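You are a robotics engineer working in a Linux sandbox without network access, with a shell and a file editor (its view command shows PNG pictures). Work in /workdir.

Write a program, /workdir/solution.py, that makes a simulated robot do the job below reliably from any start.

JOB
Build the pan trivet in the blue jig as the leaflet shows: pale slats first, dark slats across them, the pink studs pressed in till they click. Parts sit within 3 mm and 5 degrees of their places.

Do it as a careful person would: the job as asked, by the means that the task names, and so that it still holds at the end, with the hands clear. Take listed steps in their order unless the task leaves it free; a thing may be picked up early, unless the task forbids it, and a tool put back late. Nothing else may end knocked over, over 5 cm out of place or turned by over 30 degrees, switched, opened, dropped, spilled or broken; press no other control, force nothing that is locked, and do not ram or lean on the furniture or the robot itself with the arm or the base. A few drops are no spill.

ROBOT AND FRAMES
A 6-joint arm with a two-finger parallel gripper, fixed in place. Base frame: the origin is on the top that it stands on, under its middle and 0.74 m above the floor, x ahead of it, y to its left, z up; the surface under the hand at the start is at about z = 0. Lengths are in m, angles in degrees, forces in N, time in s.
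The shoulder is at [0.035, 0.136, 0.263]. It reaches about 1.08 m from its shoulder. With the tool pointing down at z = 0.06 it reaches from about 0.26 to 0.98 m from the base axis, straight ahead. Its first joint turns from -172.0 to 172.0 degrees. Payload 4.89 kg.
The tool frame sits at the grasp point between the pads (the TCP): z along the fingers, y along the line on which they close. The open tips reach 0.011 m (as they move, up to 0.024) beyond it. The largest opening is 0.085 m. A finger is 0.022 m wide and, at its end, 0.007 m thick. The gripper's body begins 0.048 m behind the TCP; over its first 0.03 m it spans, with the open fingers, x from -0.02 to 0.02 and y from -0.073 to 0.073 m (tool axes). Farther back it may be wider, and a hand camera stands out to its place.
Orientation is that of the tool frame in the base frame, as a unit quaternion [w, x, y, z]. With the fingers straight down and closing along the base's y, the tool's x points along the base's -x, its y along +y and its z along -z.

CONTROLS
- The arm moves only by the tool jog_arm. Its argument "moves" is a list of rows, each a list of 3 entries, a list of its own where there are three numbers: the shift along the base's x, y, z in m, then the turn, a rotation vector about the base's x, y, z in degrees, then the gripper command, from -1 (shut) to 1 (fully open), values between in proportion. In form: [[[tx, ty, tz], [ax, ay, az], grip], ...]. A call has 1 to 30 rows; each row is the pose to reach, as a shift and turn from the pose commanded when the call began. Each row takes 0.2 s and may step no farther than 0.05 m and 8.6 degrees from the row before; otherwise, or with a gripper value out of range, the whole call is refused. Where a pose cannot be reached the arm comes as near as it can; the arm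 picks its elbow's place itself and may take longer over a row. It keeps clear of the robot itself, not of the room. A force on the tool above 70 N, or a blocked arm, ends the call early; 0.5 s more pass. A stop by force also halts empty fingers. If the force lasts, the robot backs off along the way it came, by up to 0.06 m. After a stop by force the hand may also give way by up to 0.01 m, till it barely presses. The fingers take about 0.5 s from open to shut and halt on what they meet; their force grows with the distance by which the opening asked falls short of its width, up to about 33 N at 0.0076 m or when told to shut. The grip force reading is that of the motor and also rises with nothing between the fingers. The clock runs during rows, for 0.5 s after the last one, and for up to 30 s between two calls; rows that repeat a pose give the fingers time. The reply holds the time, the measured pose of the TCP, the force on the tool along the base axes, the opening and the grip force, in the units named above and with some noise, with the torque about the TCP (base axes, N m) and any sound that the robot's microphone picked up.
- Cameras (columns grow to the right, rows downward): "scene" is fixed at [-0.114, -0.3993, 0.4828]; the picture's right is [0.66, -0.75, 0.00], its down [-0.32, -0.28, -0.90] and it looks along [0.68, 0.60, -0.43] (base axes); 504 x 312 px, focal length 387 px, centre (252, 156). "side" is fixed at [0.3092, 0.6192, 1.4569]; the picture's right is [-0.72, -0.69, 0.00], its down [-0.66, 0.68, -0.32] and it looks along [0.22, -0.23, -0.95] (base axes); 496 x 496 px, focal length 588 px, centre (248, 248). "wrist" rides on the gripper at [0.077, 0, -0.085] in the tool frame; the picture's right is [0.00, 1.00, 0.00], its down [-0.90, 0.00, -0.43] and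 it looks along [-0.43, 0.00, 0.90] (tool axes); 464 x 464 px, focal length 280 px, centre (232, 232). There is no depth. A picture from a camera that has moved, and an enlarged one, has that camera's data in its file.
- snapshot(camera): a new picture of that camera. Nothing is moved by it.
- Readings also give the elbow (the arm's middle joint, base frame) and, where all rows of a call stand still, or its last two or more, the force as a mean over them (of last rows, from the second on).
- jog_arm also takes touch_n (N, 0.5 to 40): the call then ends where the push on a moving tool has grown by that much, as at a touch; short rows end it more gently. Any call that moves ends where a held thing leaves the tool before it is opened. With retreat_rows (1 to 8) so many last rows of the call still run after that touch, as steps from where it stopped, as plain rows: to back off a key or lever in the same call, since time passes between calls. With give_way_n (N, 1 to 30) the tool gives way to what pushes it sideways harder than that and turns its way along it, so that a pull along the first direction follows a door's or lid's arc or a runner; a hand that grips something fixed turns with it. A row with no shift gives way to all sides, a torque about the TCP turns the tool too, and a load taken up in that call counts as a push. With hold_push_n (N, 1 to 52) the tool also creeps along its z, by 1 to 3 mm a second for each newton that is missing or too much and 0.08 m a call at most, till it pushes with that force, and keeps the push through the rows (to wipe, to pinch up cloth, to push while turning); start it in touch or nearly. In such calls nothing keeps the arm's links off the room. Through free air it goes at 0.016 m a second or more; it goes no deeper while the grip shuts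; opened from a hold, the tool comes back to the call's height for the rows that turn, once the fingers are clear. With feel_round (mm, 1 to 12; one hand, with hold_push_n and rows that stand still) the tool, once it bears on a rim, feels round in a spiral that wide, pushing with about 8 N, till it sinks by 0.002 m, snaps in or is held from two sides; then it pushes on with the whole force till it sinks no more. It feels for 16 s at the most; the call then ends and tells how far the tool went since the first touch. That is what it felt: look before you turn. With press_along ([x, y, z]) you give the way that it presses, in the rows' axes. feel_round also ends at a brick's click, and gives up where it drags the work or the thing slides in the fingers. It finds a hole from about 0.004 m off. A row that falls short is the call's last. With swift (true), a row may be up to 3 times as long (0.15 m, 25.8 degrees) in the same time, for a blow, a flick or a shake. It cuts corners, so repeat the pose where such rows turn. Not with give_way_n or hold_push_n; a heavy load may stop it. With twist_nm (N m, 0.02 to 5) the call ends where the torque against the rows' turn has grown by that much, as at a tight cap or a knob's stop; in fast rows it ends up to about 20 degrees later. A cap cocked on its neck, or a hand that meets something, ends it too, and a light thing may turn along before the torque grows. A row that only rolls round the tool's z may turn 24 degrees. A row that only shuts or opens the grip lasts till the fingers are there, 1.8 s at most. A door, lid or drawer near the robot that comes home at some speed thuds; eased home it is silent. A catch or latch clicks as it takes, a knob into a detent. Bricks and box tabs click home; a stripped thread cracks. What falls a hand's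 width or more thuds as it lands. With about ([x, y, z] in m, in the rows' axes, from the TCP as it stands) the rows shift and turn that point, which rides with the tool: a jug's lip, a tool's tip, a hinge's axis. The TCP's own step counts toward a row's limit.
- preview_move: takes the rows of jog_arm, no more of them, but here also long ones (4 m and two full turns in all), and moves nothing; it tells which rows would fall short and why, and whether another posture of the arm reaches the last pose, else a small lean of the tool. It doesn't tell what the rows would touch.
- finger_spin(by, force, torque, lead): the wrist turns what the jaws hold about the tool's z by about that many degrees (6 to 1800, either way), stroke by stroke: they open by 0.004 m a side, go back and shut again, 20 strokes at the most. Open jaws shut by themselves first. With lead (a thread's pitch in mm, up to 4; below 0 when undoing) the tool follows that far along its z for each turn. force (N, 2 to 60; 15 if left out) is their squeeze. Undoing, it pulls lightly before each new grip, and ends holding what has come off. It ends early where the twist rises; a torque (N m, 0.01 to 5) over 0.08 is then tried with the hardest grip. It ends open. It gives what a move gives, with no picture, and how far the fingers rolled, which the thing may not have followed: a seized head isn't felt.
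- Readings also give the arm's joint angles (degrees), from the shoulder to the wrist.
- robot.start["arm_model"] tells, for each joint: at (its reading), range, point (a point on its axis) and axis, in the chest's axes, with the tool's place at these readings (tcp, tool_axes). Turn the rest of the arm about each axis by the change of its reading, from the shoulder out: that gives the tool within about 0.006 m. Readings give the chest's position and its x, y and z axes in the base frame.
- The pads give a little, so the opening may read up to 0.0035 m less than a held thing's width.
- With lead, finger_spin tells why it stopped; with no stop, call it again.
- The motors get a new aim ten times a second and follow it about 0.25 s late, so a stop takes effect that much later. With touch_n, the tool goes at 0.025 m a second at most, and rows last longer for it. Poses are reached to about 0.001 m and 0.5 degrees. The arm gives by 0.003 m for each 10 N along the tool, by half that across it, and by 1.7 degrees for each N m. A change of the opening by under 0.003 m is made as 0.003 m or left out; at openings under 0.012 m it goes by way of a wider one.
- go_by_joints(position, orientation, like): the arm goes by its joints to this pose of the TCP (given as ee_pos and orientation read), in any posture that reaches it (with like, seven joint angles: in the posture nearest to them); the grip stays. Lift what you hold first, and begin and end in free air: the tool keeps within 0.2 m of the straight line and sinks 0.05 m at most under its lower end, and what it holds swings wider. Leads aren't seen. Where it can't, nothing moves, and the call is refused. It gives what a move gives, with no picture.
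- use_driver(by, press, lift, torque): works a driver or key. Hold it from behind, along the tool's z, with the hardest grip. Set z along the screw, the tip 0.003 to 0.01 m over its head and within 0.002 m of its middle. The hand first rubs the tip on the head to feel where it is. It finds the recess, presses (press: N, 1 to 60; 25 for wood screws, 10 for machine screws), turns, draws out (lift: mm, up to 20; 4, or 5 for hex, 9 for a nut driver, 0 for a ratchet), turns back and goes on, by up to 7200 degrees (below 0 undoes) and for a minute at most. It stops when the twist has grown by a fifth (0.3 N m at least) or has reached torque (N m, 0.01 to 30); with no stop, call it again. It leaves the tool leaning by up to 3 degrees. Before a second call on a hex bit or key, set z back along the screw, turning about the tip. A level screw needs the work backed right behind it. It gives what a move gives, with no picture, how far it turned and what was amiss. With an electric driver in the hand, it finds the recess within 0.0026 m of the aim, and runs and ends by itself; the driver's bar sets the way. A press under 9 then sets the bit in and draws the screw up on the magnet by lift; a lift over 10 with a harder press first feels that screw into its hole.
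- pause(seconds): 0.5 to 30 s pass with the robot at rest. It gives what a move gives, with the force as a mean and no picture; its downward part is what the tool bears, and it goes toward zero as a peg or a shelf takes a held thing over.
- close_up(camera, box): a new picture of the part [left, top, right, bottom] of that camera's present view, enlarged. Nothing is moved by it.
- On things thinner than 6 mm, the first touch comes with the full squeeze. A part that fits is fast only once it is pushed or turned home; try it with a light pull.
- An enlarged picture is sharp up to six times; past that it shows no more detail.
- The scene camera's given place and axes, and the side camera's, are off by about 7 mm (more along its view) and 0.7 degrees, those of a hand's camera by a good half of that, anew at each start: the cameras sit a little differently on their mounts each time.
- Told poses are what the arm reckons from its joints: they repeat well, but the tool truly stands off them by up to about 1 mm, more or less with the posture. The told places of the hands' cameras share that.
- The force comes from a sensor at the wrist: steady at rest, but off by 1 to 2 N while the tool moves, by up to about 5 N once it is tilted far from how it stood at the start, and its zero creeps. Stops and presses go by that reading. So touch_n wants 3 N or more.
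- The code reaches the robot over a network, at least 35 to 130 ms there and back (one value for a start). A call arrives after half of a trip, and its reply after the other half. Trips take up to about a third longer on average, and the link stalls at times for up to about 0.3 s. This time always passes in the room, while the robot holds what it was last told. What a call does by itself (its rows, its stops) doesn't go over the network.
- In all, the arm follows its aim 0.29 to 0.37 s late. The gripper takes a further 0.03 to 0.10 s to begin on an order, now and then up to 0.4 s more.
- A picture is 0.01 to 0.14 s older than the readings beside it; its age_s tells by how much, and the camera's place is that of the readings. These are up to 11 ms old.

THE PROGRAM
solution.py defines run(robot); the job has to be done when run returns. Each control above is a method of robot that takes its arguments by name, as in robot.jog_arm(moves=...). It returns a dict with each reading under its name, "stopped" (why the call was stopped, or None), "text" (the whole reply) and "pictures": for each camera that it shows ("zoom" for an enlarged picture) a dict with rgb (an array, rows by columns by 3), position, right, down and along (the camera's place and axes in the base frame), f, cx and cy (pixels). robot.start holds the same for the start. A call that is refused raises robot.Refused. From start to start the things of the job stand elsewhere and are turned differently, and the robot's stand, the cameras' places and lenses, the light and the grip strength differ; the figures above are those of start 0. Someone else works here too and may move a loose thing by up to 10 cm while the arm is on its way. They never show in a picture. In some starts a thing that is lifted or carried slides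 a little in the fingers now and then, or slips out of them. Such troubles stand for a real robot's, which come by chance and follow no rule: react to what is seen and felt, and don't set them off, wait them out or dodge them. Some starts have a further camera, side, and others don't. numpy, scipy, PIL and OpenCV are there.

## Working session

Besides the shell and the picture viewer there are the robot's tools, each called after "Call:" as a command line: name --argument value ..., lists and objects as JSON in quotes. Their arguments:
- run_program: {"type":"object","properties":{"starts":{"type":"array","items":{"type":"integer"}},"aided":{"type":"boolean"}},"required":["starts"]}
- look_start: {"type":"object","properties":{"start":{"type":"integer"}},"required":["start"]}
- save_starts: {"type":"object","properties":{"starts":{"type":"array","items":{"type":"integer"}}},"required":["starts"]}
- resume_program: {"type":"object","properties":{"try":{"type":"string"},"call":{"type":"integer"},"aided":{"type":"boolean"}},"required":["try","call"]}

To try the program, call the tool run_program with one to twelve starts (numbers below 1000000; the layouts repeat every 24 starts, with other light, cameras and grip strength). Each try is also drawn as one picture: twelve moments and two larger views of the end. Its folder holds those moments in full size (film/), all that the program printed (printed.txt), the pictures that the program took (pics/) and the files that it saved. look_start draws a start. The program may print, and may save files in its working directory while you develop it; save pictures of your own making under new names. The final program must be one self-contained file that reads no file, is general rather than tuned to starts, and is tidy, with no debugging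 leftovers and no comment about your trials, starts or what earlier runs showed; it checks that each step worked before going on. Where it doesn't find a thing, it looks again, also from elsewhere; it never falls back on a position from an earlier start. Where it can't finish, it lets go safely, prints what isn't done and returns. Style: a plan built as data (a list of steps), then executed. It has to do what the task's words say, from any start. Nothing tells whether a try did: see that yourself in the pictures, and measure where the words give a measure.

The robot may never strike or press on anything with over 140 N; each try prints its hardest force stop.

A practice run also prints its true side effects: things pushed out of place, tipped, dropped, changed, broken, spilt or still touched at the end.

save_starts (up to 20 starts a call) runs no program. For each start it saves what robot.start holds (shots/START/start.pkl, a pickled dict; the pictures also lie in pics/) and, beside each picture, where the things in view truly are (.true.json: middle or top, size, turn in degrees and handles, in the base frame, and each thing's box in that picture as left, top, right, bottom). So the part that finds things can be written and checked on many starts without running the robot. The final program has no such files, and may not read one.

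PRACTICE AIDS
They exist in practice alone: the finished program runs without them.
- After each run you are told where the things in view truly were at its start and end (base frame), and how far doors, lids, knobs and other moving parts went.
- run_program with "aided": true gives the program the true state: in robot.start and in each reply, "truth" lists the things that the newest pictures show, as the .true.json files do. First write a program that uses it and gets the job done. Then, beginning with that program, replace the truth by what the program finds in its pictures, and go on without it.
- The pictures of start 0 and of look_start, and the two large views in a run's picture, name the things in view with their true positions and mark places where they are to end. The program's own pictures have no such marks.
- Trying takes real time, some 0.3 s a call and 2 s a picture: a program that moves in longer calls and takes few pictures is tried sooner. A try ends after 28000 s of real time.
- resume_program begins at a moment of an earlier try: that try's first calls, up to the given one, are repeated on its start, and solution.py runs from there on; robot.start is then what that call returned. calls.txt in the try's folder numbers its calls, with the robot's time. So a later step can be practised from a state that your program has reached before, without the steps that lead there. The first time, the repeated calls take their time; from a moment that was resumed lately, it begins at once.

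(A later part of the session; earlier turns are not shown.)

View /workdir/dev/a.png

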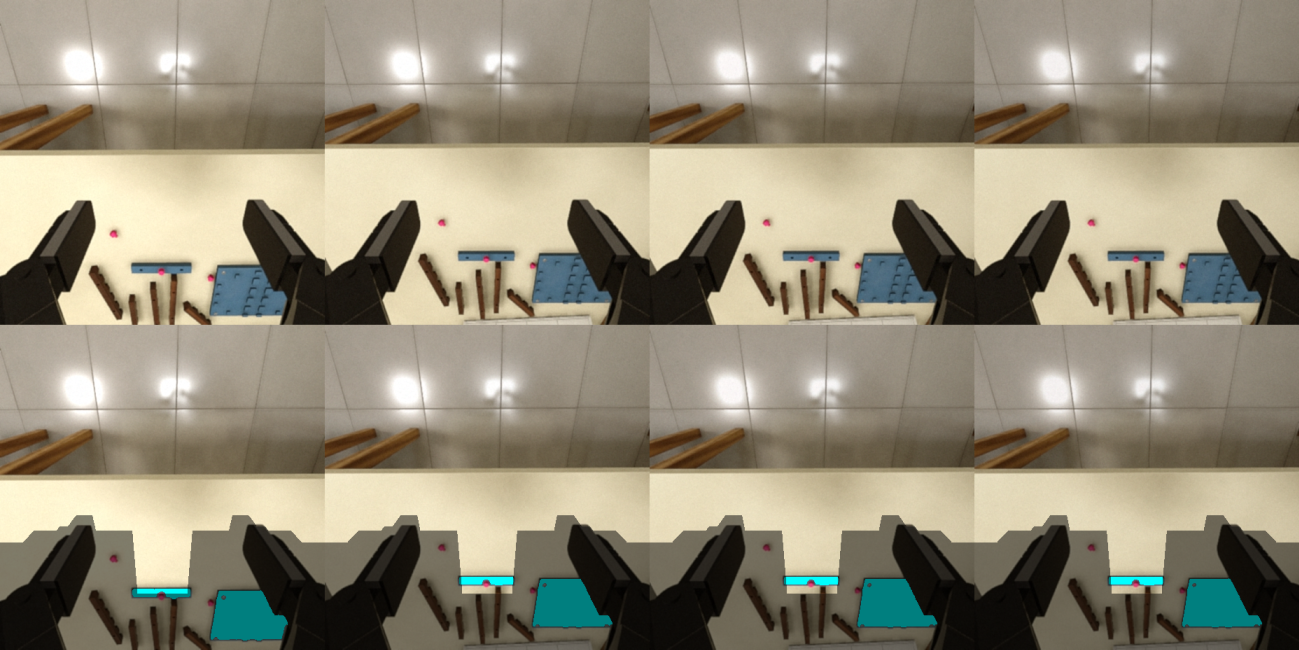

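```bash
cd /workdir; cat dev/src/f_job.py
```

```text
# ---------------------------------------------------------------- the job

TABLE = Boxes.of((-2000, 2000, -2000, 2000, -100, 0))
LOW_AIR = Boxes.of((-2000, 2000, -2000, 2000, -100, SLAT_HEIGHT))

# In the jig's frame, whose y points away from the robot.
WALLS = Boxes.of((-1000, 1000, 420, 600, 0, 1500), (-1000, -820, -500, 500, 0, 1500), (820, 1000, -500, 500, 0, 1500))
WORK_AREA = (680, 440)
SURVEY = [(x, -20, 450) for x in (-420, -210, 0, 210, 420)]
WIDER_SURVEY = [(x, y, 330) for x, y in ((-560, 60), (-330, -200), (0, -240), (330, -200), (560, -60), (420, 170),
                                          (0, 60), (-380, 170))]
CALIBRATION = ((0, -30, 130, 90, 0), (70, -60, 70, 45, 0), (0, 0, 130, 0, 0), (-40, -30, 100, 0, -25),
               (0, -30, 80, 270, 0), (0, 0, 130, 180, 0), (-70, -60, 70, 135, 0), (0, -40, 110, 90, 25))

# The steps that have to be done again whenever parts may have moved unseen.
LISTED, CLEARED = "find the loose parts", "clear the jig of stray studs"


@dataclass(frozen=True)
class Seat:
    """A part's place in the trivet, in the jig's frame."""
    colour: str
    size: int
    x: int
    y: int

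    @property
    def kind(self):
        return self.colour, self.size

    def pose(self, jig):
        if self.colour == "pink":
            return jig @ shift(self.x, self.y, TRIVET_TOP)
        return jig @ shift(self.x, self.y, TRIVET_TOP - SLAT_HEIGHT / 2) @ turn("z", 90.0 * (self.colour == "dark"))

    def __str__(self):
        name = "stud" if self.colour == "pink" else f"{'long' if self.size == LONG else 'short'} {self.colour} slat"
        return f"{name} at ({self.x}, {self.y})"


@dataclass(frozen=True)
class Entry:
    """How a part goes in. Heights over its seat (mm): where it is free, below which it has entered,
    and the lowest that it is taken to; then the rows' step (mm) and the push (N) that ends them."""
    free: float
    entered: float
    lowest: float
    step: float
    force: float


ENTRIES = {"pale": Entry(27, 3.5, -2, 2, 10), "dark": Entry(27, 9, -2, 2, 10), "pink": Entry(12, 5.4, 2.5, 1, 7)}


def lies_in(part, home, above):
    """Whether a part lies the right way in the seat at this pose, or at most so many millimetres over it."""
    off = inv(home) @ part.pose
    x, y, z = off[:3, 3] / MM
    aligned = off[2, 2] > 0.96 and (part.is_stud or abs(off[1, 0]) < 0.06)
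    return aligned and np.hypot(x, y) < 3 and -3 < z < above


class Job:
    """What is known of the table, and the things that the robot can do there."""

    def __init__(self, robot, seats):
        self.robot, self.arm, self.eye = robot, Arm(robot), Eye()
        self.lens, self.seats, self.jig = robot.start["pictures"]["wrist"], seats, None
        self.room, self.tall, self.holes = TABLE, STAND, None
        self.loose, self.built, self.done = [], {}, set()
        self.held = self.grasp = None
        self.views, self.failed, self.random = [], [], np.random.default_rng(0)

    def parts(self, without=None):
        return [part for part in self.loose + list(self.built.values()) if part is not without]

    def obstacles(self, without=None):
        """The boxes round all things but one. Slats in the jig have some play sideways."""
        built = boxes_of(part for part in self.built.values() if part is not without).grown(np.array([0, -0.7, 0]))
        return self.room + built + boxes_of(part for part in self.loose if part is not without)

    def lacking(self):
        """How many parts of each kind are needed but not known of."""
        return Counter(seat.kind for seat in self.seats) - Counter(part.kind for part in self.parts())

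    def on_jig(self, part):
        return (np.abs(place(inv(self.jig), part.pose[:3, 3])[:2]) < np.array(PLATE[:2]) / 2 * MM).all()

    # ---- moving

    def travel(self, goal):
        """Takes the hand, with what it holds, to a pose by a free way. It waits a row at each corner."""
        arm = self.arm
        tool = hand_boxes(arm.width) + (self.held.body().at(inv(self.grasp)) if self.held else hand_boxes(arm.opening))
        way = route(arm.pose, goal, tool, self.obstacles() + LOW_AIR, self.random)
        if way is None:
            self.failed.append(goal)
            raise Trouble("there is no free way for the arm")
        legs = [line(a, b, 0.03 if self.held else 0.04) for a, b in zip([arm.pose, *way], way)]
        stopped = arm.follow(np.concatenate([poses for leg in legs for poses in (leg, leg[-1:])][:-1]))
        self.check_hold()
        if not stopped and distance(arm.pose, goal) > 2 * MM:
            stopped = arm.straight(goal)
        if stopped or distance(arm.pose, goal) > 4 * MM or angle(arm.pose, goal) > 2.5:
            self.failed.append(goal)
            raise Trouble(stopped or "the arm fell short")

    def check_hold(self):
        if self.held and self.arm.width < 5:
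            self.held = None
            raise Trouble("the part slipped out of the fingers")

    def shunned(self, poses):
        """A cost for tool poses like those that went wrong before."""
        return sum(4.0 * ((distance(poses, bad) < 0.07) & (angle(poses, bad) < 12)) for bad in self.failed)

    # ---- looking

    def picture(self, point=None, width=None):
        """A new view from where the hand is; with a point, an enlargement so many millimetres wide round it."""
        if point is None:
            shot = self.robot.snapshot(camera="wrist")["pictures"]["wrist"]
        else:
            lens = self.lens
            x, y, z = place(inv(self.arm.pose @ self.eye.mount), point)
            half = int(np.clip(width * MM / 2 * lens["f"] / z, 40, 200))
            middle = np.array([x, y]) / z * lens["f"] + [lens["cx"], lens["cy"]]
            u, v = np.clip(middle, half, np.array(lens["rgb"].shape[1::-1]) - half).astype(int).tolist()
            shot = self.robot.close_up(camera="wrist", box=[u - half, v - half, u + half, v + half])["pictures"]["zoom"]
        view = View(self.eye, shot, self.arm.pose[:3, 3], self.arm.width)
        return view if self.held else view.screen(self.tall)

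    def go_and_see(self, point, range_, facing=None, way=-UP):
        """Brings the camera so many millimetres from a point, looking as nearly along `way` as it can.

        With `facing`, the picture's upright lies along that heading or against it."""
        spins = np.arange(0, 360, 15.0) if facing is None else facing + np.array([-15, 0, 15, 165, 180, 195])
        spin, roll, pitch, nearer = grid(spins, (-25, -12, 0, 12, 25), np.arange(-50, 31, 10), (1, 0.8))
        axes = turn("z", spin) @ turn("x", roll) @ turn("y", pitch) @ DOWN
        rays = axes[:, :3, :3] @ unit(np.array([-0.18, 0.0, 1.0]))
        eyes = point - rays * (range_ * nearer * MM)[:, None]
        poses = moved(axes, eyes - axes[:, :3, :3] @ CAMERA[:3, 3])
        gaps = clearance(poses, hand_boxes(self.arm.opening), self.obstacles() + LOW_AIR)
        cost = 25 * (1 - rays @ way) + 5 * (1 - nearer) + effort(self.arm.pose, poses) + self.shunned(poses)
        if facing is not None:
            cost += 2 * np.abs(np.sin(np.radians(spin - facing)))
        around = point + np.array([[1, 0, 0], [-1, 0, 0], [0, 1, 0], [0, -1, 0]]) * 0.012
        for i in sorted(np.nonzero(gaps > 0.018)[0], key=cost.__getitem__):
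            if not hidden(around, eyes[i], self.tall).any():
                self.travel(poses[i])
                return True
        return False

    def spot_jig(self, views, chart):
        """Takes the jig to be where the blue plate shows on the chart, if it does."""
        self.eye.tint = table_tint(views)
        for _, pose, _ in chart.rectangles(views, "blue", [PLATE], 0.6)[:1]:
            self.jig = pose if pose[:2, 1] @ (pose[:2, 3] - SHOULDER[:2]) > 0 else pose @ turn("z", 180.0)

    def find_jig(self):
        """Looks round from above till the blue plate shows."""
        arm, start = self.arm, self.robot.start
        views = [View(self.eye, start["pictures"]["wrist"], start["ee_pos"], FULL_OPENING).screen(STAND)]
        bearing = np.degrees(np.arctan2(start["ee_pos"][1], start["ee_pos"][0]))
        arm.rise(max(380 - arm.pose[2, 3] / MM, 0), 0.04)
        for swing in (0, 25, -25, 50, -50):
            arm.straight(turn("z", max(bearing + swing, -75.0)) @ shift(500, 0, 420) @ turn("y", 15.0) @ DOWN)
            views.append(self.picture())
            self.spot_jig(views, Chart(np.eye(4), (1000, 1000), 5, PLATE[2]))
            if self.jig is not None:
                self.room = TABLE + (WALLS + Boxes.of((-400, 400, 170, 420, 0, 280))).at(self.jig)
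                return
        raise Trouble("the jig is not in sight")

    def overview(self, spots):
        """Pictures from high over these spots (x, y, range) of the jig's frame, a little elsewhere each time."""
        self.arm.opening = FULL_OPENING
        spots = spots + self.random.uniform(-35, 35, np.shape(spots))
        ends = length(place(self.jig, spots[[0, -1]] * MM) - self.arm.pose[:3, 3])
        views = []
        for x, y, range_ in spots if ends[0] < ends[1] else spots[::-1]:
            if self.go_and_see(place(self.jig, np.array([x, y, 0]) * MM), range_, heading(self.jig)):
                views.append(self.picture())
        if not views:
            raise Trouble("the table cannot be seen from above")
        return views

    def map_room(self):
        """Finds what stands fixed on the table, and measures the camera's mount on the jig."""
        views = self.overview(SURVEY)
        self.spot_jig(views, Chart(self.jig, (300, 300), 3, PLATE[2]))
        foot = find_leaflet(views, self.jig)
        if foot is None:
            views += self.overview(WIDER_SURVEY)
            foot = find_leaflet(views, self.jig)
        leaflet = Boxes.of((-350, 350, 200, 420, 0, 280)).at(self.jig) if foot is None else leaflet_boxes(foot)
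        self.tall = STAND + leaflet.grown(3)
        self.room = TABLE + (WALLS + jig_boxes()).at(self.jig) + leaflet.grown(8)
        close = [min(views, key=lambda view: length((view.camera - self.jig)[:2, 3]))]
        for x, y, z, spin, lean in CALIBRATION:
            poses = self.jig @ shift(x, y, z) @ turn("z", spin + np.array([0.0, 15, -15])) @ turn("y", lean) @ DOWN
            for pose in poses[clearance(poses, hand_boxes(FULL_OPENING), self.room + LOW_AIR) > 0.018][:1]:
                self.travel(pose)
                close.append(self.picture())
        jig, misfit = calibrate(self.eye, close, self.jig)
        if misfit > 0.6 or len(close) < 6:
            raise Trouble("the jig's edges do not fit the pictures")
        self.jig, self.views = jig, [view.screen(self.tall) for view in views]
        blue = Chart(jig, WORK_AREA, 3, RACK[2]).rectangles(views, "blue", [PLATE, RACK], 0.65)
        racks = [fit_rack(self.eye, views, pose) for size, pose, _ in blue if size == RACK]
        self.room = TABLE + (WALLS + jig_boxes()).at(jig) + leaflet.grown(8)
        self.room = sum((block(RACK).at(rack) for rack in racks), self.room)
        self.holes = np.array([rack @ shift(x, 0, RACK[2]) for rack in racks for x in RACK_HOLES]
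                              + [seat.pose(jig) for seat in self.seats if seat.colour == "pink"])

    def list_parts(self, views):
        """Lists the loose parts that these views show: those that still lie as they did, then the others."""
        self.loose = [part for part in self.loose if not part.is_stud
                      and track(views, part, np.array(RESTING) / 3, (2,), self.parts(part))[1] > 0.7]
        guesses = []
        for height in SLAT_LEVELS:
            kinds = [kind for kind in self.lacking() if kind[0] != "pink"]
            found = find_slats(views, Chart(self.jig, WORK_AREA, 2, height), kinds, self.parts(), 0.4)
            if height == SLAT_LEVELS[0]:
                likely = [slat for score, slat in found if score > 0.6]
                for slat in likely:
                    settle_slat(views, slat, self.parts() + [other for other in likely if other is not slat])
                self.loose += [slat for slat in likely if slat.sure]
            guesses += [(score, slat) for score, slat in found if not slat.sure]
        for _, slat in sorted(guesses, key=lambda guess: -guess[0]):
            apart = all(length((slat.pose - other.pose)[:2, 3]) > 0.03 for other in self.loose if not other.sure)
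            if apart and slat.kind in self.lacking():
                self.loose.append(slat)
        self.loose += find_studs(views, self.jig, WORK_AREA, self.parts())

    def survey(self):
        """With an empty hand, finds a loose part for each seat that is still empty, looking further if need be."""
        self.empty_hand()
        views, self.views = self.views or self.overview(SURVEY), []
        self.list_parts(views)
        if self.lacking():
            self.list_parts(views + self.overview(WIDER_SURVEY))

    def examine_slat(self, slat):
        """Finds how a slat lies, from both its sides; tells whether it was found."""
        middle, across = slat.pose[:3, 3], unit(np.cross(UP, slat.pose[:3, 0]))
        self.arm.opening = FULL_OPENING
        views = [self.picture() for side in (-0.45, 0.45) if self.go_and_see(middle, 280, way=unit(side * across - UP))]
        if views:
            slat.pose, share = locate_slat(views, slat, self.parts(slat))
            slat.sure = share > 0.5
        return slat.sure

    def examine_stud(self, stud):
        """Finds how a stud lies, from above and, unless it plainly lies on the table, also from the side."""
        middle, others, views, found = stud.pose[:3, 3], self.parts(stud), [], False
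        for side in (0, 1):
            if self.go_and_see(middle, 190, way=unit(side * unit(np.cross(UP, middle)) - UP)):
                views.append(self.picture(middle, 75))
                pose, share = locate_stud(views, stud, others)
                if share > 0.55:
                    stud.pose, found = pose, True
                if found:
                    settle_stud(views, stud, others, self.obstacles(without=stud), self.holes, 0.8 * max(share, 0.5))
                if stud.sure and abs(stud.pose[2, 2]) < 0.1 and stud.pose[2, 3] < (HEAD_RADIUS + 2) * MM:
                    break
        return found

    def examine(self, part):
        """Makes sure of how a part lies."""
        if not (part.sure or (self.examine_stud if part.is_stud else self.examine_slat)(part)):
            self.failed.append(part.pose)
            raise Trouble("the part is not where it was")

    def adopt(self, part, seats, above):
        """Counts a loose part as built in if it lies in one of these seats; tells whether it does."""
        for seat in seats:
            if seat.kind == part.kind and seat not in self.built and lies_in(part, seat.pose(self.jig), above):
                self.loose.remove(part)
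                self.built[seat] = part
                return True
        return False

    # ---- taking and putting

    def choose(self, part, grasps, goals, goal_costs, above):
< truncated lines 290-339 >
....choose(part, grasps(part), goals, goal_costs, above)
            if pick is None:
                return None
            arm.opening = pick.opening
            if looks and self.faces(pick.tool):
                break
            self.travel(pick.tool @ WAY_IN)
            view = self.picture(part.pose[:3, 3], 60) if part.is_stud else self.picture()
            doubt, reaches = RESTING if part.sure else ANYHOW, (14, 7, 4, 4 if part.is_stud else 2)
            pose, share = track([view], part, doubt, reaches, self.parts(part))
            if share < (0.4 if self.on_jig(part) else 0.62):
                self.failed.append(part.pose)
                part.sure = False
                raise Trouble("the part is not where it was")
            part.pose = pose
        else:
            raise Trouble("the part does not stay where it is seen")
        if not arm.straight(pick.tool @ shift(z=-35)):
            arm.straight(pick.tool, 0.004, touch_n=5)
        grasp, arrived = pick.grasp @ inv(pick.tool) @ arm.pose, distance(arm.pose, pick.tool) < 2.5 * MM
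        if arrived:
            arm.grip(0)
        if not (arrived and 6 < arm.width < 25):
            self.failed.append(pick.tool)
            part.sure = False
            arm.grip(pick.opening)
            arm.straight(pick.tool @ WAY_IN, 0.02)
            raise Trouble("the fingers did not close on the part" if arrived else "the fingers met something")
        self.loose.remove(part)
        self.held, self.grasp = part, grasp
        lifted = moved(pick.tool, WAY_UP)
        arm.follow(np.concatenate([lifted[None], line(lifted, pick.tool @ WAY_IN, 0.015)]))
        self.check_hold()
        return pick.goal

    def look_in_hand(self):
        """Measures how the held part sits between the fingers.

        The pads hide a stud's width, so its distance along the line of sight is taken to be as it was."""
        part = self.held
        view = self.picture((self.arm.pose @ inv(self.grasp))[:3, 3], 45) if part.is_stud else self.picture()
        part.pose = view.tool @ inv(self.grasp)
        if part.is_stud:
            pose, share = track([view], part, PINCHED, (40, 20, 13), axes=(view.tool @ turn("y", -36.0))[:3, :3])
        else:
            pose, share = track([view], part, IN_HAND, (30, 15, 6, 3, 2), self.parts(), view.tool[:3, :3])
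        if share < 0.5:
            raise Trouble("the part in the hand does not look as it should")
        self.grasp = inv(pose) @ view.tool

    def let_go(self):
        """Opens the fingers where the held part is and draws them back; returns the part."""
        arm, part, self.held = self.arm, self.held, None
        part.pose = arm.pose @ inv(self.grasp)
        arm.grip(arm.width + 9)
        arm.straight(arm.aimed() @ WAY_IN, 0.02)
        return part

    def free_spots(self, part, rest):
        """Poses in which a part may rest on a bare piece of the table, with a cost for each."""
        x, y, spin = grid(np.arange(-400, 401, 40), np.arange(-220, 61, 40), np.arange(0, 360, 30))
        spots = self.jig @ shift(x, y) @ turn("z", spin) @ rest
        things = self.obstacles(without=part) + STAND.grown(110)
        gaps = part.body().at(spots).gap(things[1:], cap=0.07)
        costs = 8 * distance(spots, part.pose) + 6 * distance(spots, self.jig) - 80 * (gaps - 0.07)
        good = sorted(np.nonzero(gaps > 0.02)[0], key=costs.__getitem__)
        return spots[good], costs[good]

    def put_down(self, goal, measure):
        """Leaves the held part on the table, if asked after a look at how it sits in the hand."""
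        arm = self.arm
        self.travel(moved(goal @ self.grasp, 0.04 * UP))
        if measure:
            self.look_in_hand()
        arm.straight(moved(goal @ self.grasp, 0.015 * UP), 0.02)
        arm.straight(moved(goal @ self.grasp, -3 * MM * UP), 0.0015, touch_n=3)
        self.check_hold()
        part = self.let_go()
        part.sure = measure
        self.loose.append(part)

    def set_aside(self, part, grasps):
        """Moves a part, as it lies, to a bare spot; tells whether there was a way."""
        spots, costs = self.free_spots(part, max(part.rests(), key=lambda rest: rest[2, :3] @ part.pose[2, :3]))
        apart = np.nonzero(distance(spots, part.pose) > 0.04)[0][:100]
        goal = self.take(part, grasps, spots[apart], costs[apart], 2) if len(apart) else None
        if goal is not None:
            self.put_down(goal, measure=False)
        return goal is not None

    def restage(self, part):
        """Moves a part to a bare spot, resting so that it can be taken from there for its seat.

        A slat that lies on a wrong side is first stood on its end: then any of its sides can be gripped.
        A stud that stands on its head is let go a little over the table, which leaves room for the fingers.
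        What has no room to be turned is moved as it lies."""
        standing = not part.is_stud and max(abs(part.pose[2, 0]), part.pose[2, 2]) < 0.7
        spots, costs = self.free_spots(part, shift(z=part.size / 2) @ turn("y", -90.0) if standing else part.rests()[0])
        grasps = slat_grasps(part, [0], [-45, 45], [14]) if standing else fitting_grasps(part.at(spots[0]))
        wanted = grasps.poses[np.abs(lean_of(spots[:1] @ grasps.poses) - 45 * (standing or part.is_stud)) < 12]
        others, hand = self.obstacles(without=part), hand_boxes(30)
        handy = [i for i, tools in enumerate(spots[:200, None] @ wanted)
                 if ((clearance(tools, hand, others) > MM) & (strain(tools) == 0)).mean() > 0.4][:60]
        goals = moved(spots[handy], 8 * MM * UP * (part.is_stud and part.pose[2, 2] < -0.5))
        goal = self.take(part, carrying_grasps, goals, costs[handy], 2) if handy else None
        if goal is None:
            return self.set_aside(part, carrying_grasps)
        self.put_down(goal, measure=standing)
        return True

    def empty_hand(self):
        """Lifts the hand clear of the table, and puts down what it holds."""
        arm = self.arm
        if arm.pose[2, 3] < 0.1:
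            arm.rise(30)
        if self.held and arm.width < 5:
            self.held = None
        if self.held:
            self.held.pose = arm.pose @ inv(self.grasp)
            options = [self.free_spots(self.held, rest) for rest in self.held.rests()]
            spots, costs = (np.concatenate([option[k][:500] for option in options]) for k in (0, 1))
            tools = spots @ self.grasp
            costs = costs + self.cost_at(tools, self.obstacles(), 2) + effort(arm.pose, tools) + lean_of(tools) / 10
            if not np.isfinite(costs).any():
                raise Trouble("there is no spot to put the part down")
            self.put_down(spots[costs.argmin()], measure=False)

    def fetch(self, seat, goals, above):
        """Takes the handiest loose part for a seat and returns the one of the goals that it is to go to.

        If the part turns out to lie in the seat already, it stays there and None is returned."""
        parts = [part for part in self.loose if part.kind == seat.kind]

        def failures(part):
            return sum(distance(part.pose, bad) < 0.035 for bad in self.failed)

        for part in sorted(parts, key=lambda p: distance(p.pose, goals[0]) - 5 * p.pose[2, 3] + 0.2 * failures(p)):
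            part.sure = part.sure and not failures(part)
            for _ in range(5):
                self.examine(part)
                if self.adopt(part, [seat], above + 2):
                    return None
                goal = self.take(part, fitting_grasps, goals, 0.0, above)
                if goal is not None:
                    return goal
                if not self.restage(part):
                    break
        raise Trouble("no part for it can be taken" if parts else "no part for it is in sight")

    # ---- building

    def stand_over(self, top):
        """Brings the shut fingers, pointing down, over a level top; returns their pose for touching it."""
        self.arm.opening = 0
        tools = top @ turn("z", np.arange(0, 360, 90.0)) @ FINGERS_BACK
        tool = tools[(effort(self.arm.pose, tools) + self.cost_at(tools, self.obstacles(), 25)).argmin()]
        self.travel(moved(tool, 0.03 * UP))
        return tool

    def touch_top(self, tool, force):
        """Comes down till the fingertips press with this force; returns how far above the pose they stop (mm)."""
        self.arm.straight(moved(tool, 0.013 * UP), 0.02)
        self.arm.straight(moved(tool, -0.008 * UP), 0.0012, touch_n=force)
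        return (self.arm.pose[2, 3] - tool[2, 3]) / MM

    def insert(self, goal, entry):
        """Lowers the held part into its seat. Where it catches on the rim, it feels round for the way in."""
        arm = self.arm

        def entered():
            self.check_hold()
            return (arm.pose[2, 3] - tool[2, 3]) / MM < entry.entered

        self.travel(moved(goal @ self.grasp, (entry.free + 10) * MM * UP))
        for spiral in (2, 3, 5):
            self.look_in_hand()
            tool = goal @ self.grasp
            arm.straight(moved(tool, entry.free * MM * UP), 0.01)
            self.check_hold()
            arm.straight(moved(tool, entry.lowest * MM * UP), entry.step * MM, touch_n=entry.force)
            if not entered():
                arm.follow(arm.aimed()[None], hold_push_n=9, feel_round=spiral, press_along=(-UP).tolist())
            if entered():
                return
            arm.rise(entry.free + 5, 0.01)
        raise Trouble("the part does not find its way into the seat")

    def fill(self, seat, spins, above):
        """Sets a part into a seat, turned by any of these angles; tells whether the seat was empty till now."""
        home = seat.pose(self.jig)
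        goal = None if seat in self.built else self.fetch(seat, home @ turn("z", spins), above)
        if goal is not None:
            self.insert(goal, ENTRIES[seat.colour])
            self.built[seat] = self.let_go()
        self.built[seat].pose = home
        return goal is not None

    def lay_slat(self, seat):
        """Puts a slat into its seat, presses it down, and feels that it lies at the trivet's height.

        A slat that is laid again may bring studs with it, so the parts are then listed anew."""
        home, dark = seat.pose(self.jig), seat.colour == "dark"
        self.fill(seat, np.array([0.0, 180.0]), 11 if dark else 0)
        height = self.touch_top(self.stand_over(home @ shift(0 if dark else PITCH / 2, 0, SLAT_HEIGHT / 2)), 15)
        self.arm.rise(45)
        if abs(height) > 2.2:
            self.unbuild(seat)
            raise Trouble(f"the slat's top is {height:.1f} mm off the trivet's height")
        if self.arm.clicks:
            self.done -= {LISTED, CLEARED}

    def unbuild(self, seat):
        """Counts the part in a seat as loose again, and returns it. The studs in a slat will have to be found anew."""
        part = self.built.pop(seat)
        part.sure = False
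        self.loose.append(part)
        gone = {other for other in self.built if (seat.colour, other.colour) == ("dark", "pink") and other.x == seat.x}
        self.built = {other: self.built[other] for other in self.built if other not in gone}
        self.done -= gone | {seat}
        return part

    def dig_out(self, stud):
        """Sets aside a stud that lies on the jig, lifting out the dark slats beside it if they are in the way."""
        while not any(self.set_aside(stud, grasps) for grasps in (carrying_grasps, lambda s: lane_grasps(s, self.jig))):
            body = stud.body().at(stud.pose[None])
            gaps = {part: body.gap(part.boxes())[0] for part in self.parts() if part.colour == "dark"}
            if min(gaps.values(), default=np.inf) > 0.02:
                raise Trouble("a stud on the jig cannot be reached")
            slat, stud.sure = min(gaps, key=gaps.get), False
            for seat in [seat for seat, part in self.built.items() if part is slat]:
                self.unbuild(seat).sure = True
            self.examine(slat)
            if not self.set_aside(slat, fitting_grasps):
                raise Trouble("the slat beside a fallen stud cannot be lifted out")
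            self.examine(stud)

    def clear_jig(self):
        """Sorts out the loose studs on the jig: those that stand in a hole stay, the others are taken off."""
        studs = [part for part in self.loose if part.is_stud and self.on_jig(part)]
        for stud in studs:
            self.examine(stud)
        for stud in [stud for stud in studs if not self.adopt(stud, self.seats, 7)]:
            self.dig_out(stud)

    def press_in_stud(self, seat):
        """Sets a stud into its hole and presses it till it clicks.

        One that was found in its hole may be home already: then it bears the full push at the right height."""
        arm, hole, clicks = self.arm, seat.pose(self.jig), self.arm.clicks
        found = not self.fill(seat, np.arange(0, 360, 15.0), 7)
        stud = self.built[seat]
        tool = self.stand_over(hole @ shift(z=HEAD_HEIGHT))
        view = self.picture(hole[:3, 3], 50)
        pose, share = track([view], stud.at(moved(hole, MM * UP)), (2, 2, 2, 5, 5, 5), (30, 14, 7, 5), self.parts(stud))
        if share < 0.6 or not lies_in(stud.at(pose), hole, 7):
            self.unbuild(seat)
            raise Trouble("the stud does not stand in its hole")
        height = self.touch_top(tool, 4)
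        rest, pushed = arm.reply["force"][2], 0
        while arm.clicks == clicks and arm.reply["force"][2] - rest < 52 and pushed < 27:
            arm.rise(-3, 0.0015)
            pushed += 3
        arm.rise(45 + pushed)
        if arm.clicks == clicks and not (found and abs(height) < 2.2):
            raise Trouble("no click was heard")

    def inspect(self):
        """Looks at the trivet from above and makes sure that each part lies in its place."""
        self.arm.opening = FULL_OPENING
        facings = heading(self.jig) + np.array([0, 90])
        views = [self.picture() for facing in facings if self.go_and_see(self.jig[:3, 3], 290, facing)]
        amiss = []
        for seat, part in self.built.items():
            pose, share = track(views, part, np.array(RESTING) / 3, (4, 2, 2), self.parts(part))
            if share < 0.45 or not lies_in(part.at(pose), seat.pose(self.jig), 2):
                amiss.append(seat)
        for seat in amiss:
            if seat in self.built:
                self.unbuild(seat)
        if amiss:
            raise Trouble("not in place: " + ", ".join(map(str, amiss)))

    def withdraw(self):
        """Leaves the hand empty and well above the work. What cannot be put aside is set down where it is."""
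        arm = self.arm
        try:
            self.empty_hand()
        except Trouble:
            if self.held:
                arm.straight(moved(arm.aimed(), -arm.pose[2, 3] * UP), 0.004, touch_n=4)
                self.let_go()
        arm.rise(max(120 - arm.pose[2, 3] / MM, 0))
```

```bash
cd /workdir; cat runs/031_start32/trace.txt | head -40; cat runs/031_start32/calls.txt | head -30; cat dev/src/b_arm.py
```

```text
STEP find the jig t0 real0 call 0
TROUBLE the jig is not in sight call 11
STEP find the jig t10 real17 call 11
TROUBLE the jig is not in sight call 22
STEP find the jig t21 real38 call 22
TROUBLE the jig is not in sight call 33
STEP find the jig t32 real68 call 33
TROUBLE the jig is not in sight call 44
STEP find the jig t43 real104 call 44
TROUBLE the jig is not in sight call 55
STEP find the jig t54 real126 call 55
TROUBLE the jig is not in sight call 66
STEP find the jig t65 real143 call 66
TROUBLE the jig is not in sight call 77
STEP find the jig t76 real159 call 77
TROUBLE the jig is not in sight call 88
END t89 real178 mount [ 0. -0.  0.  0.  0. -0.]
1 1.2 s jog_arm
2 2.1 s jog_arm
3 2.2 s snapshot
4 4.2 s jog_arm
5 4.3 s snapshot
6 6.1 s jog_arm
7 6.2 s snapshot
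8 8.1 s jog_arm
9 8.2 s snapshot
10 10.0 s jog_arm
11 10.1 s snapshot
12 12.0 s jog_arm
13 13.0 s jog_arm
14 13.1 s snapshot
15 14.9 s jog_arm
16 15.0 s snapshot
17 16.8 s jog_arm
18 16.9 s snapshot
19 18.9 s jog_arm
20 19.0 s snapshot
21 21.0 s jog_arm
22 21.1 s snapshot
23 23.0 s jog_arm
24 23.9 s jog_arm
25 24.0 s snapshot
26 25.8 s jog_arm
27 25.9 s snapshot
28 27.8 s jog_arm
29 27.9 s snapshot
30 29.9 s jog_arm


# ---------------------------------------------------------------- the arm

SHOULDER = np.array([0.06, 0.0, 0.263])
UPPER_ARM, FOREARM, SIDE_STEP, WRIST_STEP, TOOL_LENGTH = 0.425, 0.392, 0.134, 0.1, 0.2421
JOINT_LIMITS = np.array([[-104, 160], [-25, 105], [12, 157], [-58, 265], [22, 158], [-171, 171]])
POLE = Boxes.of((-120, -62, -203, -145, 60, 1000))
STAND = Boxes.of((-120, 155, -210, 140, 60, 100), (-20, 140, -50, 50, 0, 340), (10, 110, -80, 80, 0, 340)) + POLE
FULL_OPENING = 85.0


def fingertip(opening):
    """How far the fingers reach beyond the TCP at this opening (mm)."""
    return np.interp(opening, [0, 20, 40, 60, 85], [23.7, 23.7, 22.5, 19.5, 11.0])


def hand_boxes(opening):
    """The hand in the tool frame, the camera last; the parts far from the fingertips are padded."""
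    half, tip, wide = opening / 2, fingertip(opening), 62 + opening / 7
    finger = ((11, half, half + 7, -14, tip), (8, half, half + 14, -14, tip - 7),
              (20, min(half, 15), half + 14, -50, -15), (14, half, half + 32, -45, -16))
    return Boxes.of(*[(-x, x, s * y0, s * y1, z0, z1) for x, y0, y1, z0, z1 in finger for s in (-1, 1)],
                    (-20, 20, -half - 14, half + 14, -95, -46), (-15, 15, -wide, wide, -105, -42),
                    (-41, 41, -41, 41, -150, -80), (-57, -32, -19, 19, -125, -77), (32, 102, -18, 18, -120, -77))


def solve_arm(poses):
    """Joint angles (n, 6), whether each pose is in reach, and boxes round the arm's links."""
    tool = poses[:, :3, 2]
    wrist = poses[:, :3, 3] - TOOL_LENGTH * tool - SHOULDER
    radius = length(wrist[:, :2])
    q1 = np.arctan2(wrist[:, 1], wrist[:, 0]) - np.arcsin(np.minimum(SIDE_STEP / radius, 1))
    out = np.stack([np.cos(q1), np.sin(q1), 0 * q1], 1)
    side = np.cross(UP, out)
    q5 = np.arccos(np.clip(dot(tool, side), -1, 1))
    step = unit(np.cross(tool, side))
    a, b = dot(wrist - WRIST_STEP * step, out), (wrist - WRIST_STEP * step)[:, 2]
    bend = (a * a + b * b - UPPER_ARM ** 2 - FOREARM ** 2) / (2 * UPPER_ARM * FOREARM)
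    q3 = np.arccos(np.clip(bend, -1, 1))
    q2 = np.arctan2(a, b) - np.arctan2(FOREARM * np.sin(q3), UPPER_ARM + FOREARM * np.cos(q3))
    q4 = q2 + q3 + np.pi / 2 - np.arctan2(dot(step, out), step[:, 2])
    q6 = np.arctan2(-dot(poses[:, :3, 0], np.cross(tool, step)), -dot(poses[:, :3, 0], step))
    joints = np.degrees(np.stack([q1, q2, q3, q4, q5, q6], 1))
    in_reach = ((joints > JOINT_LIMITS[:, 0]) & (joints < JOINT_LIMITS[:, 1])).all(1) & (radius > SIDE_STEP + 0.03)
    upper = np.sin(q2)[:, None] * out + np.cos(q2)[:, None] * UP
    elbow = SHOULDER + UPPER_ARM * upper
    end = SHOULDER + a[:, None] * out + b[:, None] * UP
    links = [(elbow - 0.2 * upper + SIDE_STEP * side, upper, side, (0.29, 0.08, 0.075)),
             ((elbow + end) / 2, unit(end - elbow), side, (0.25, 0.06, 0.06)),
             (end + 0.06 * side, side, step, (0.125, 0.065, 0.055)),
             (SHOULDER + wrist + 0.025 * tool, tool, step, (0.09, 0.06, 0.05))]
    frames = [frame(np.stack([x, y, np.cross(x, y)], -1), middle) for middle, x, y, _ in links]
    return joints, in_reach, Boxes(np.stack(frames, 1), np.array([link[3] for link in links]))


def clearance(poses, tool, obstacles):
    """The least gap of the tool's boxes and the arm's links at each pose; -1 where out of reach."""
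    _, in_reach, links = solve_arm(poses)
    gaps = np.full(len(poses), -1.0)
    if in_reach.any():
        hand = tool.at(poses[in_reach])
        links = Boxes(links.frames[in_reach], links.halves)
        gaps[in_reach] = np.minimum((hand + links).gap(obstacles + POLE), (hand + links[2:]).gap(STAND.grown(8)))
    return gaps


def lean_and_spin(pose):
    """Splits an orientation into a lean away from straight down and a spin about the vertical."""
    axis = np.cross(-UP, pose[:3, 2])
    lean = unit(axis) * np.arctan2(length(axis), -pose[2, 2])
    return lean, heading(rotation(-lean) @ pose[:3, :3] @ DOWN[:3, :3])


def line(start, goal, step=0.04, swing=7.5):
    """Poses along the straight way to the goal, spinning the way that the last joint allows."""
    (lean0, spin0), (lean1, spin1) = lean_and_spin(start), lean_and_spin(goal)
    change = np.diff(solve_arm(np.array([start, goal]))[0], axis=0)[0]
    spin = change[0] - change[5] + wrap(spin1 - spin0 - change[0] + change[5])
    turning = abs(spin) + np.degrees(length(lean1 - lean0))
    count = int(np.ceil(max(distance(start, goal) / step, turning / swing, 1)))
    t = np.arange(1, count + 1)[:, None] / count
    axes = rotation(lean0 + t * (lean1 - lean0)) @ (turn("z", spin0 + t[:, 0] * spin) @ DOWN)[:, :3, :3]
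    return frame(axes, start[:3, 3] + t * (goal[:3, 3] - start[:3, 3]))


def route(start, goal, tool, obstacles, random):
    """Waypoints of a short free way between two poses, or None."""
    ends = np.array([start, goal])
    room = clearance(ends, tool, obstacles)
    count = 150
    between = start[:3, 3] + random.uniform(0, 1, (count, 1)) * (goal[:3, 3] - start[:3, 3])
    between += random.uniform([-0.2, -0.2, 0.0], [0.2, 0.2, 0.25], (count, 3)) * random.uniform(0.2, 1, (count, 1))
    halfway = line(start, goal, swing=3)
    upright = turn("z", np.array([lean_and_spin(p)[1] for p in halfway])) @ DOWN
    turned = np.concatenate([halfway, upright])
    vias = np.concatenate([moved(ends, h * UP) for h in (0.03, 0.07, 0.14, 0.25)]
                          + [frame(turned[random.integers(len(turned), size=count), :3, :3], between)])
    nodes = np.concatenate([ends, vias[clearance(vias, tool, obstacles) > 0.02][:45]])
    joints = solve_arm(nodes)[0]
    cost = distance(nodes[:, None], nodes) + 0.001 * np.abs(joints[:, None] - joints).max(-1) + 0.02

    def is_free(i, j):
        poses = line(nodes[i], nodes[j], 0.012, 4)
        needed = np.full(len(poses), 0.015)
        for end, gap in zip(ends, room):
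            needed = np.minimum(needed, min(gap - MM, 0.008) + 0.1 * distance(poses, end) if gap > -1 else
                                np.where(distance(poses, end) < 0.03, -2, 1))
        steps = np.diff(solve_arm(np.concatenate([nodes[[i]], poses]))[0], axis=0)
        return np.abs(steps).max() < 14 and (clearance(poses, tool, obstacles) > needed).all()

    free = set()
    for _ in range(250):
        total, before = dijkstra(cost, indices=0, return_predecessors=True)
        if not np.isfinite(total[1]):
            break
        way = [1]
        while way[0] != 0:
            way.insert(0, before[way[0]])
        for leg in zip(way, way[1:]):
            if leg not in free and not is_free(*leg):
                cost[leg] = np.inf
                break
            free.add(leg)
        else:
            return nodes[way[1:]]
    return None


class Arm:
    """Moves the robot and keeps its latest readings."""

    def __init__(self, robot):
        self.robot = robot
        self.opening = FULL_OPENING
        self.clicks = 0
        self.note(robot.start)
        self.aim = self.pose[:3, :3]

    def note(self, reply):
        self.reply = reply
        w, x, y, z = reply["orientation"]
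        self.pose = frame(Rotation.from_quat([x, y, z, w]).as_matrix(), np.array(reply["ee_pos"]))
        self.width = reply["gripper_width"] / MM
        heard = reply["text"].partition("heard:")[2].partition("\n")[0]
        self.clicks += "snap" in heard or "click" in heard

    def rows(self, poses):
        """The rows for these poses. The arm aims on a millimetre grid, so it shifts by whole ones."""
        shifts = np.round(poses[:, :3, 3] - self.pose[:3, 3], 3)
        turns = np.degrees(rotation_vector(poses[:, :3, :3] @ self.aim.T))
        grip = float(np.clip(2 * self.opening / FULL_OPENING - 1, -1, 1))
        return [[s.tolist(), t.tolist(), grip] for s, t in zip(shifts, turns)]

    def follow(self, poses, **options):
        """Runs through the poses; returns why the arm stopped early, or None."""
        swept = np.cumsum(angle(np.concatenate([self.pose[None], poses[:-1]]), poses))
        count = min(29, np.searchsorted(swept, 170))
        rows = self.rows(poses[:count])
        self.note(self.robot.jog_arm(moves=rows + rows[-1:], **options))
        self.aim = poses[len(rows) - 1, :3, :3]
        if angle(self.aim, self.pose) > 0.8 or "now the measured one" in self.reply["text"]:
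            self.aim = self.pose[:3, :3]
        if self.reply["stopped"] or count >= len(poses):
            return self.reply["stopped"]
        return self.follow(poses[count:], **options)

    def straight(self, goal, step=0.04, **options):
        return self.follow(line(self.aimed(), goal, step), **options)

    def aimed(self):
        """The tool's pose with the orientation that it was last told."""
        return frame(self.aim, self.pose[:3, 3])

    def grip(self, opening):
        self.opening = opening
        self.follow(self.aimed()[None])

    def rise(self, millimetres, step=0.02):
        return self.straight(moved(self.aimed(), millimetres * MM * UP), step)
```

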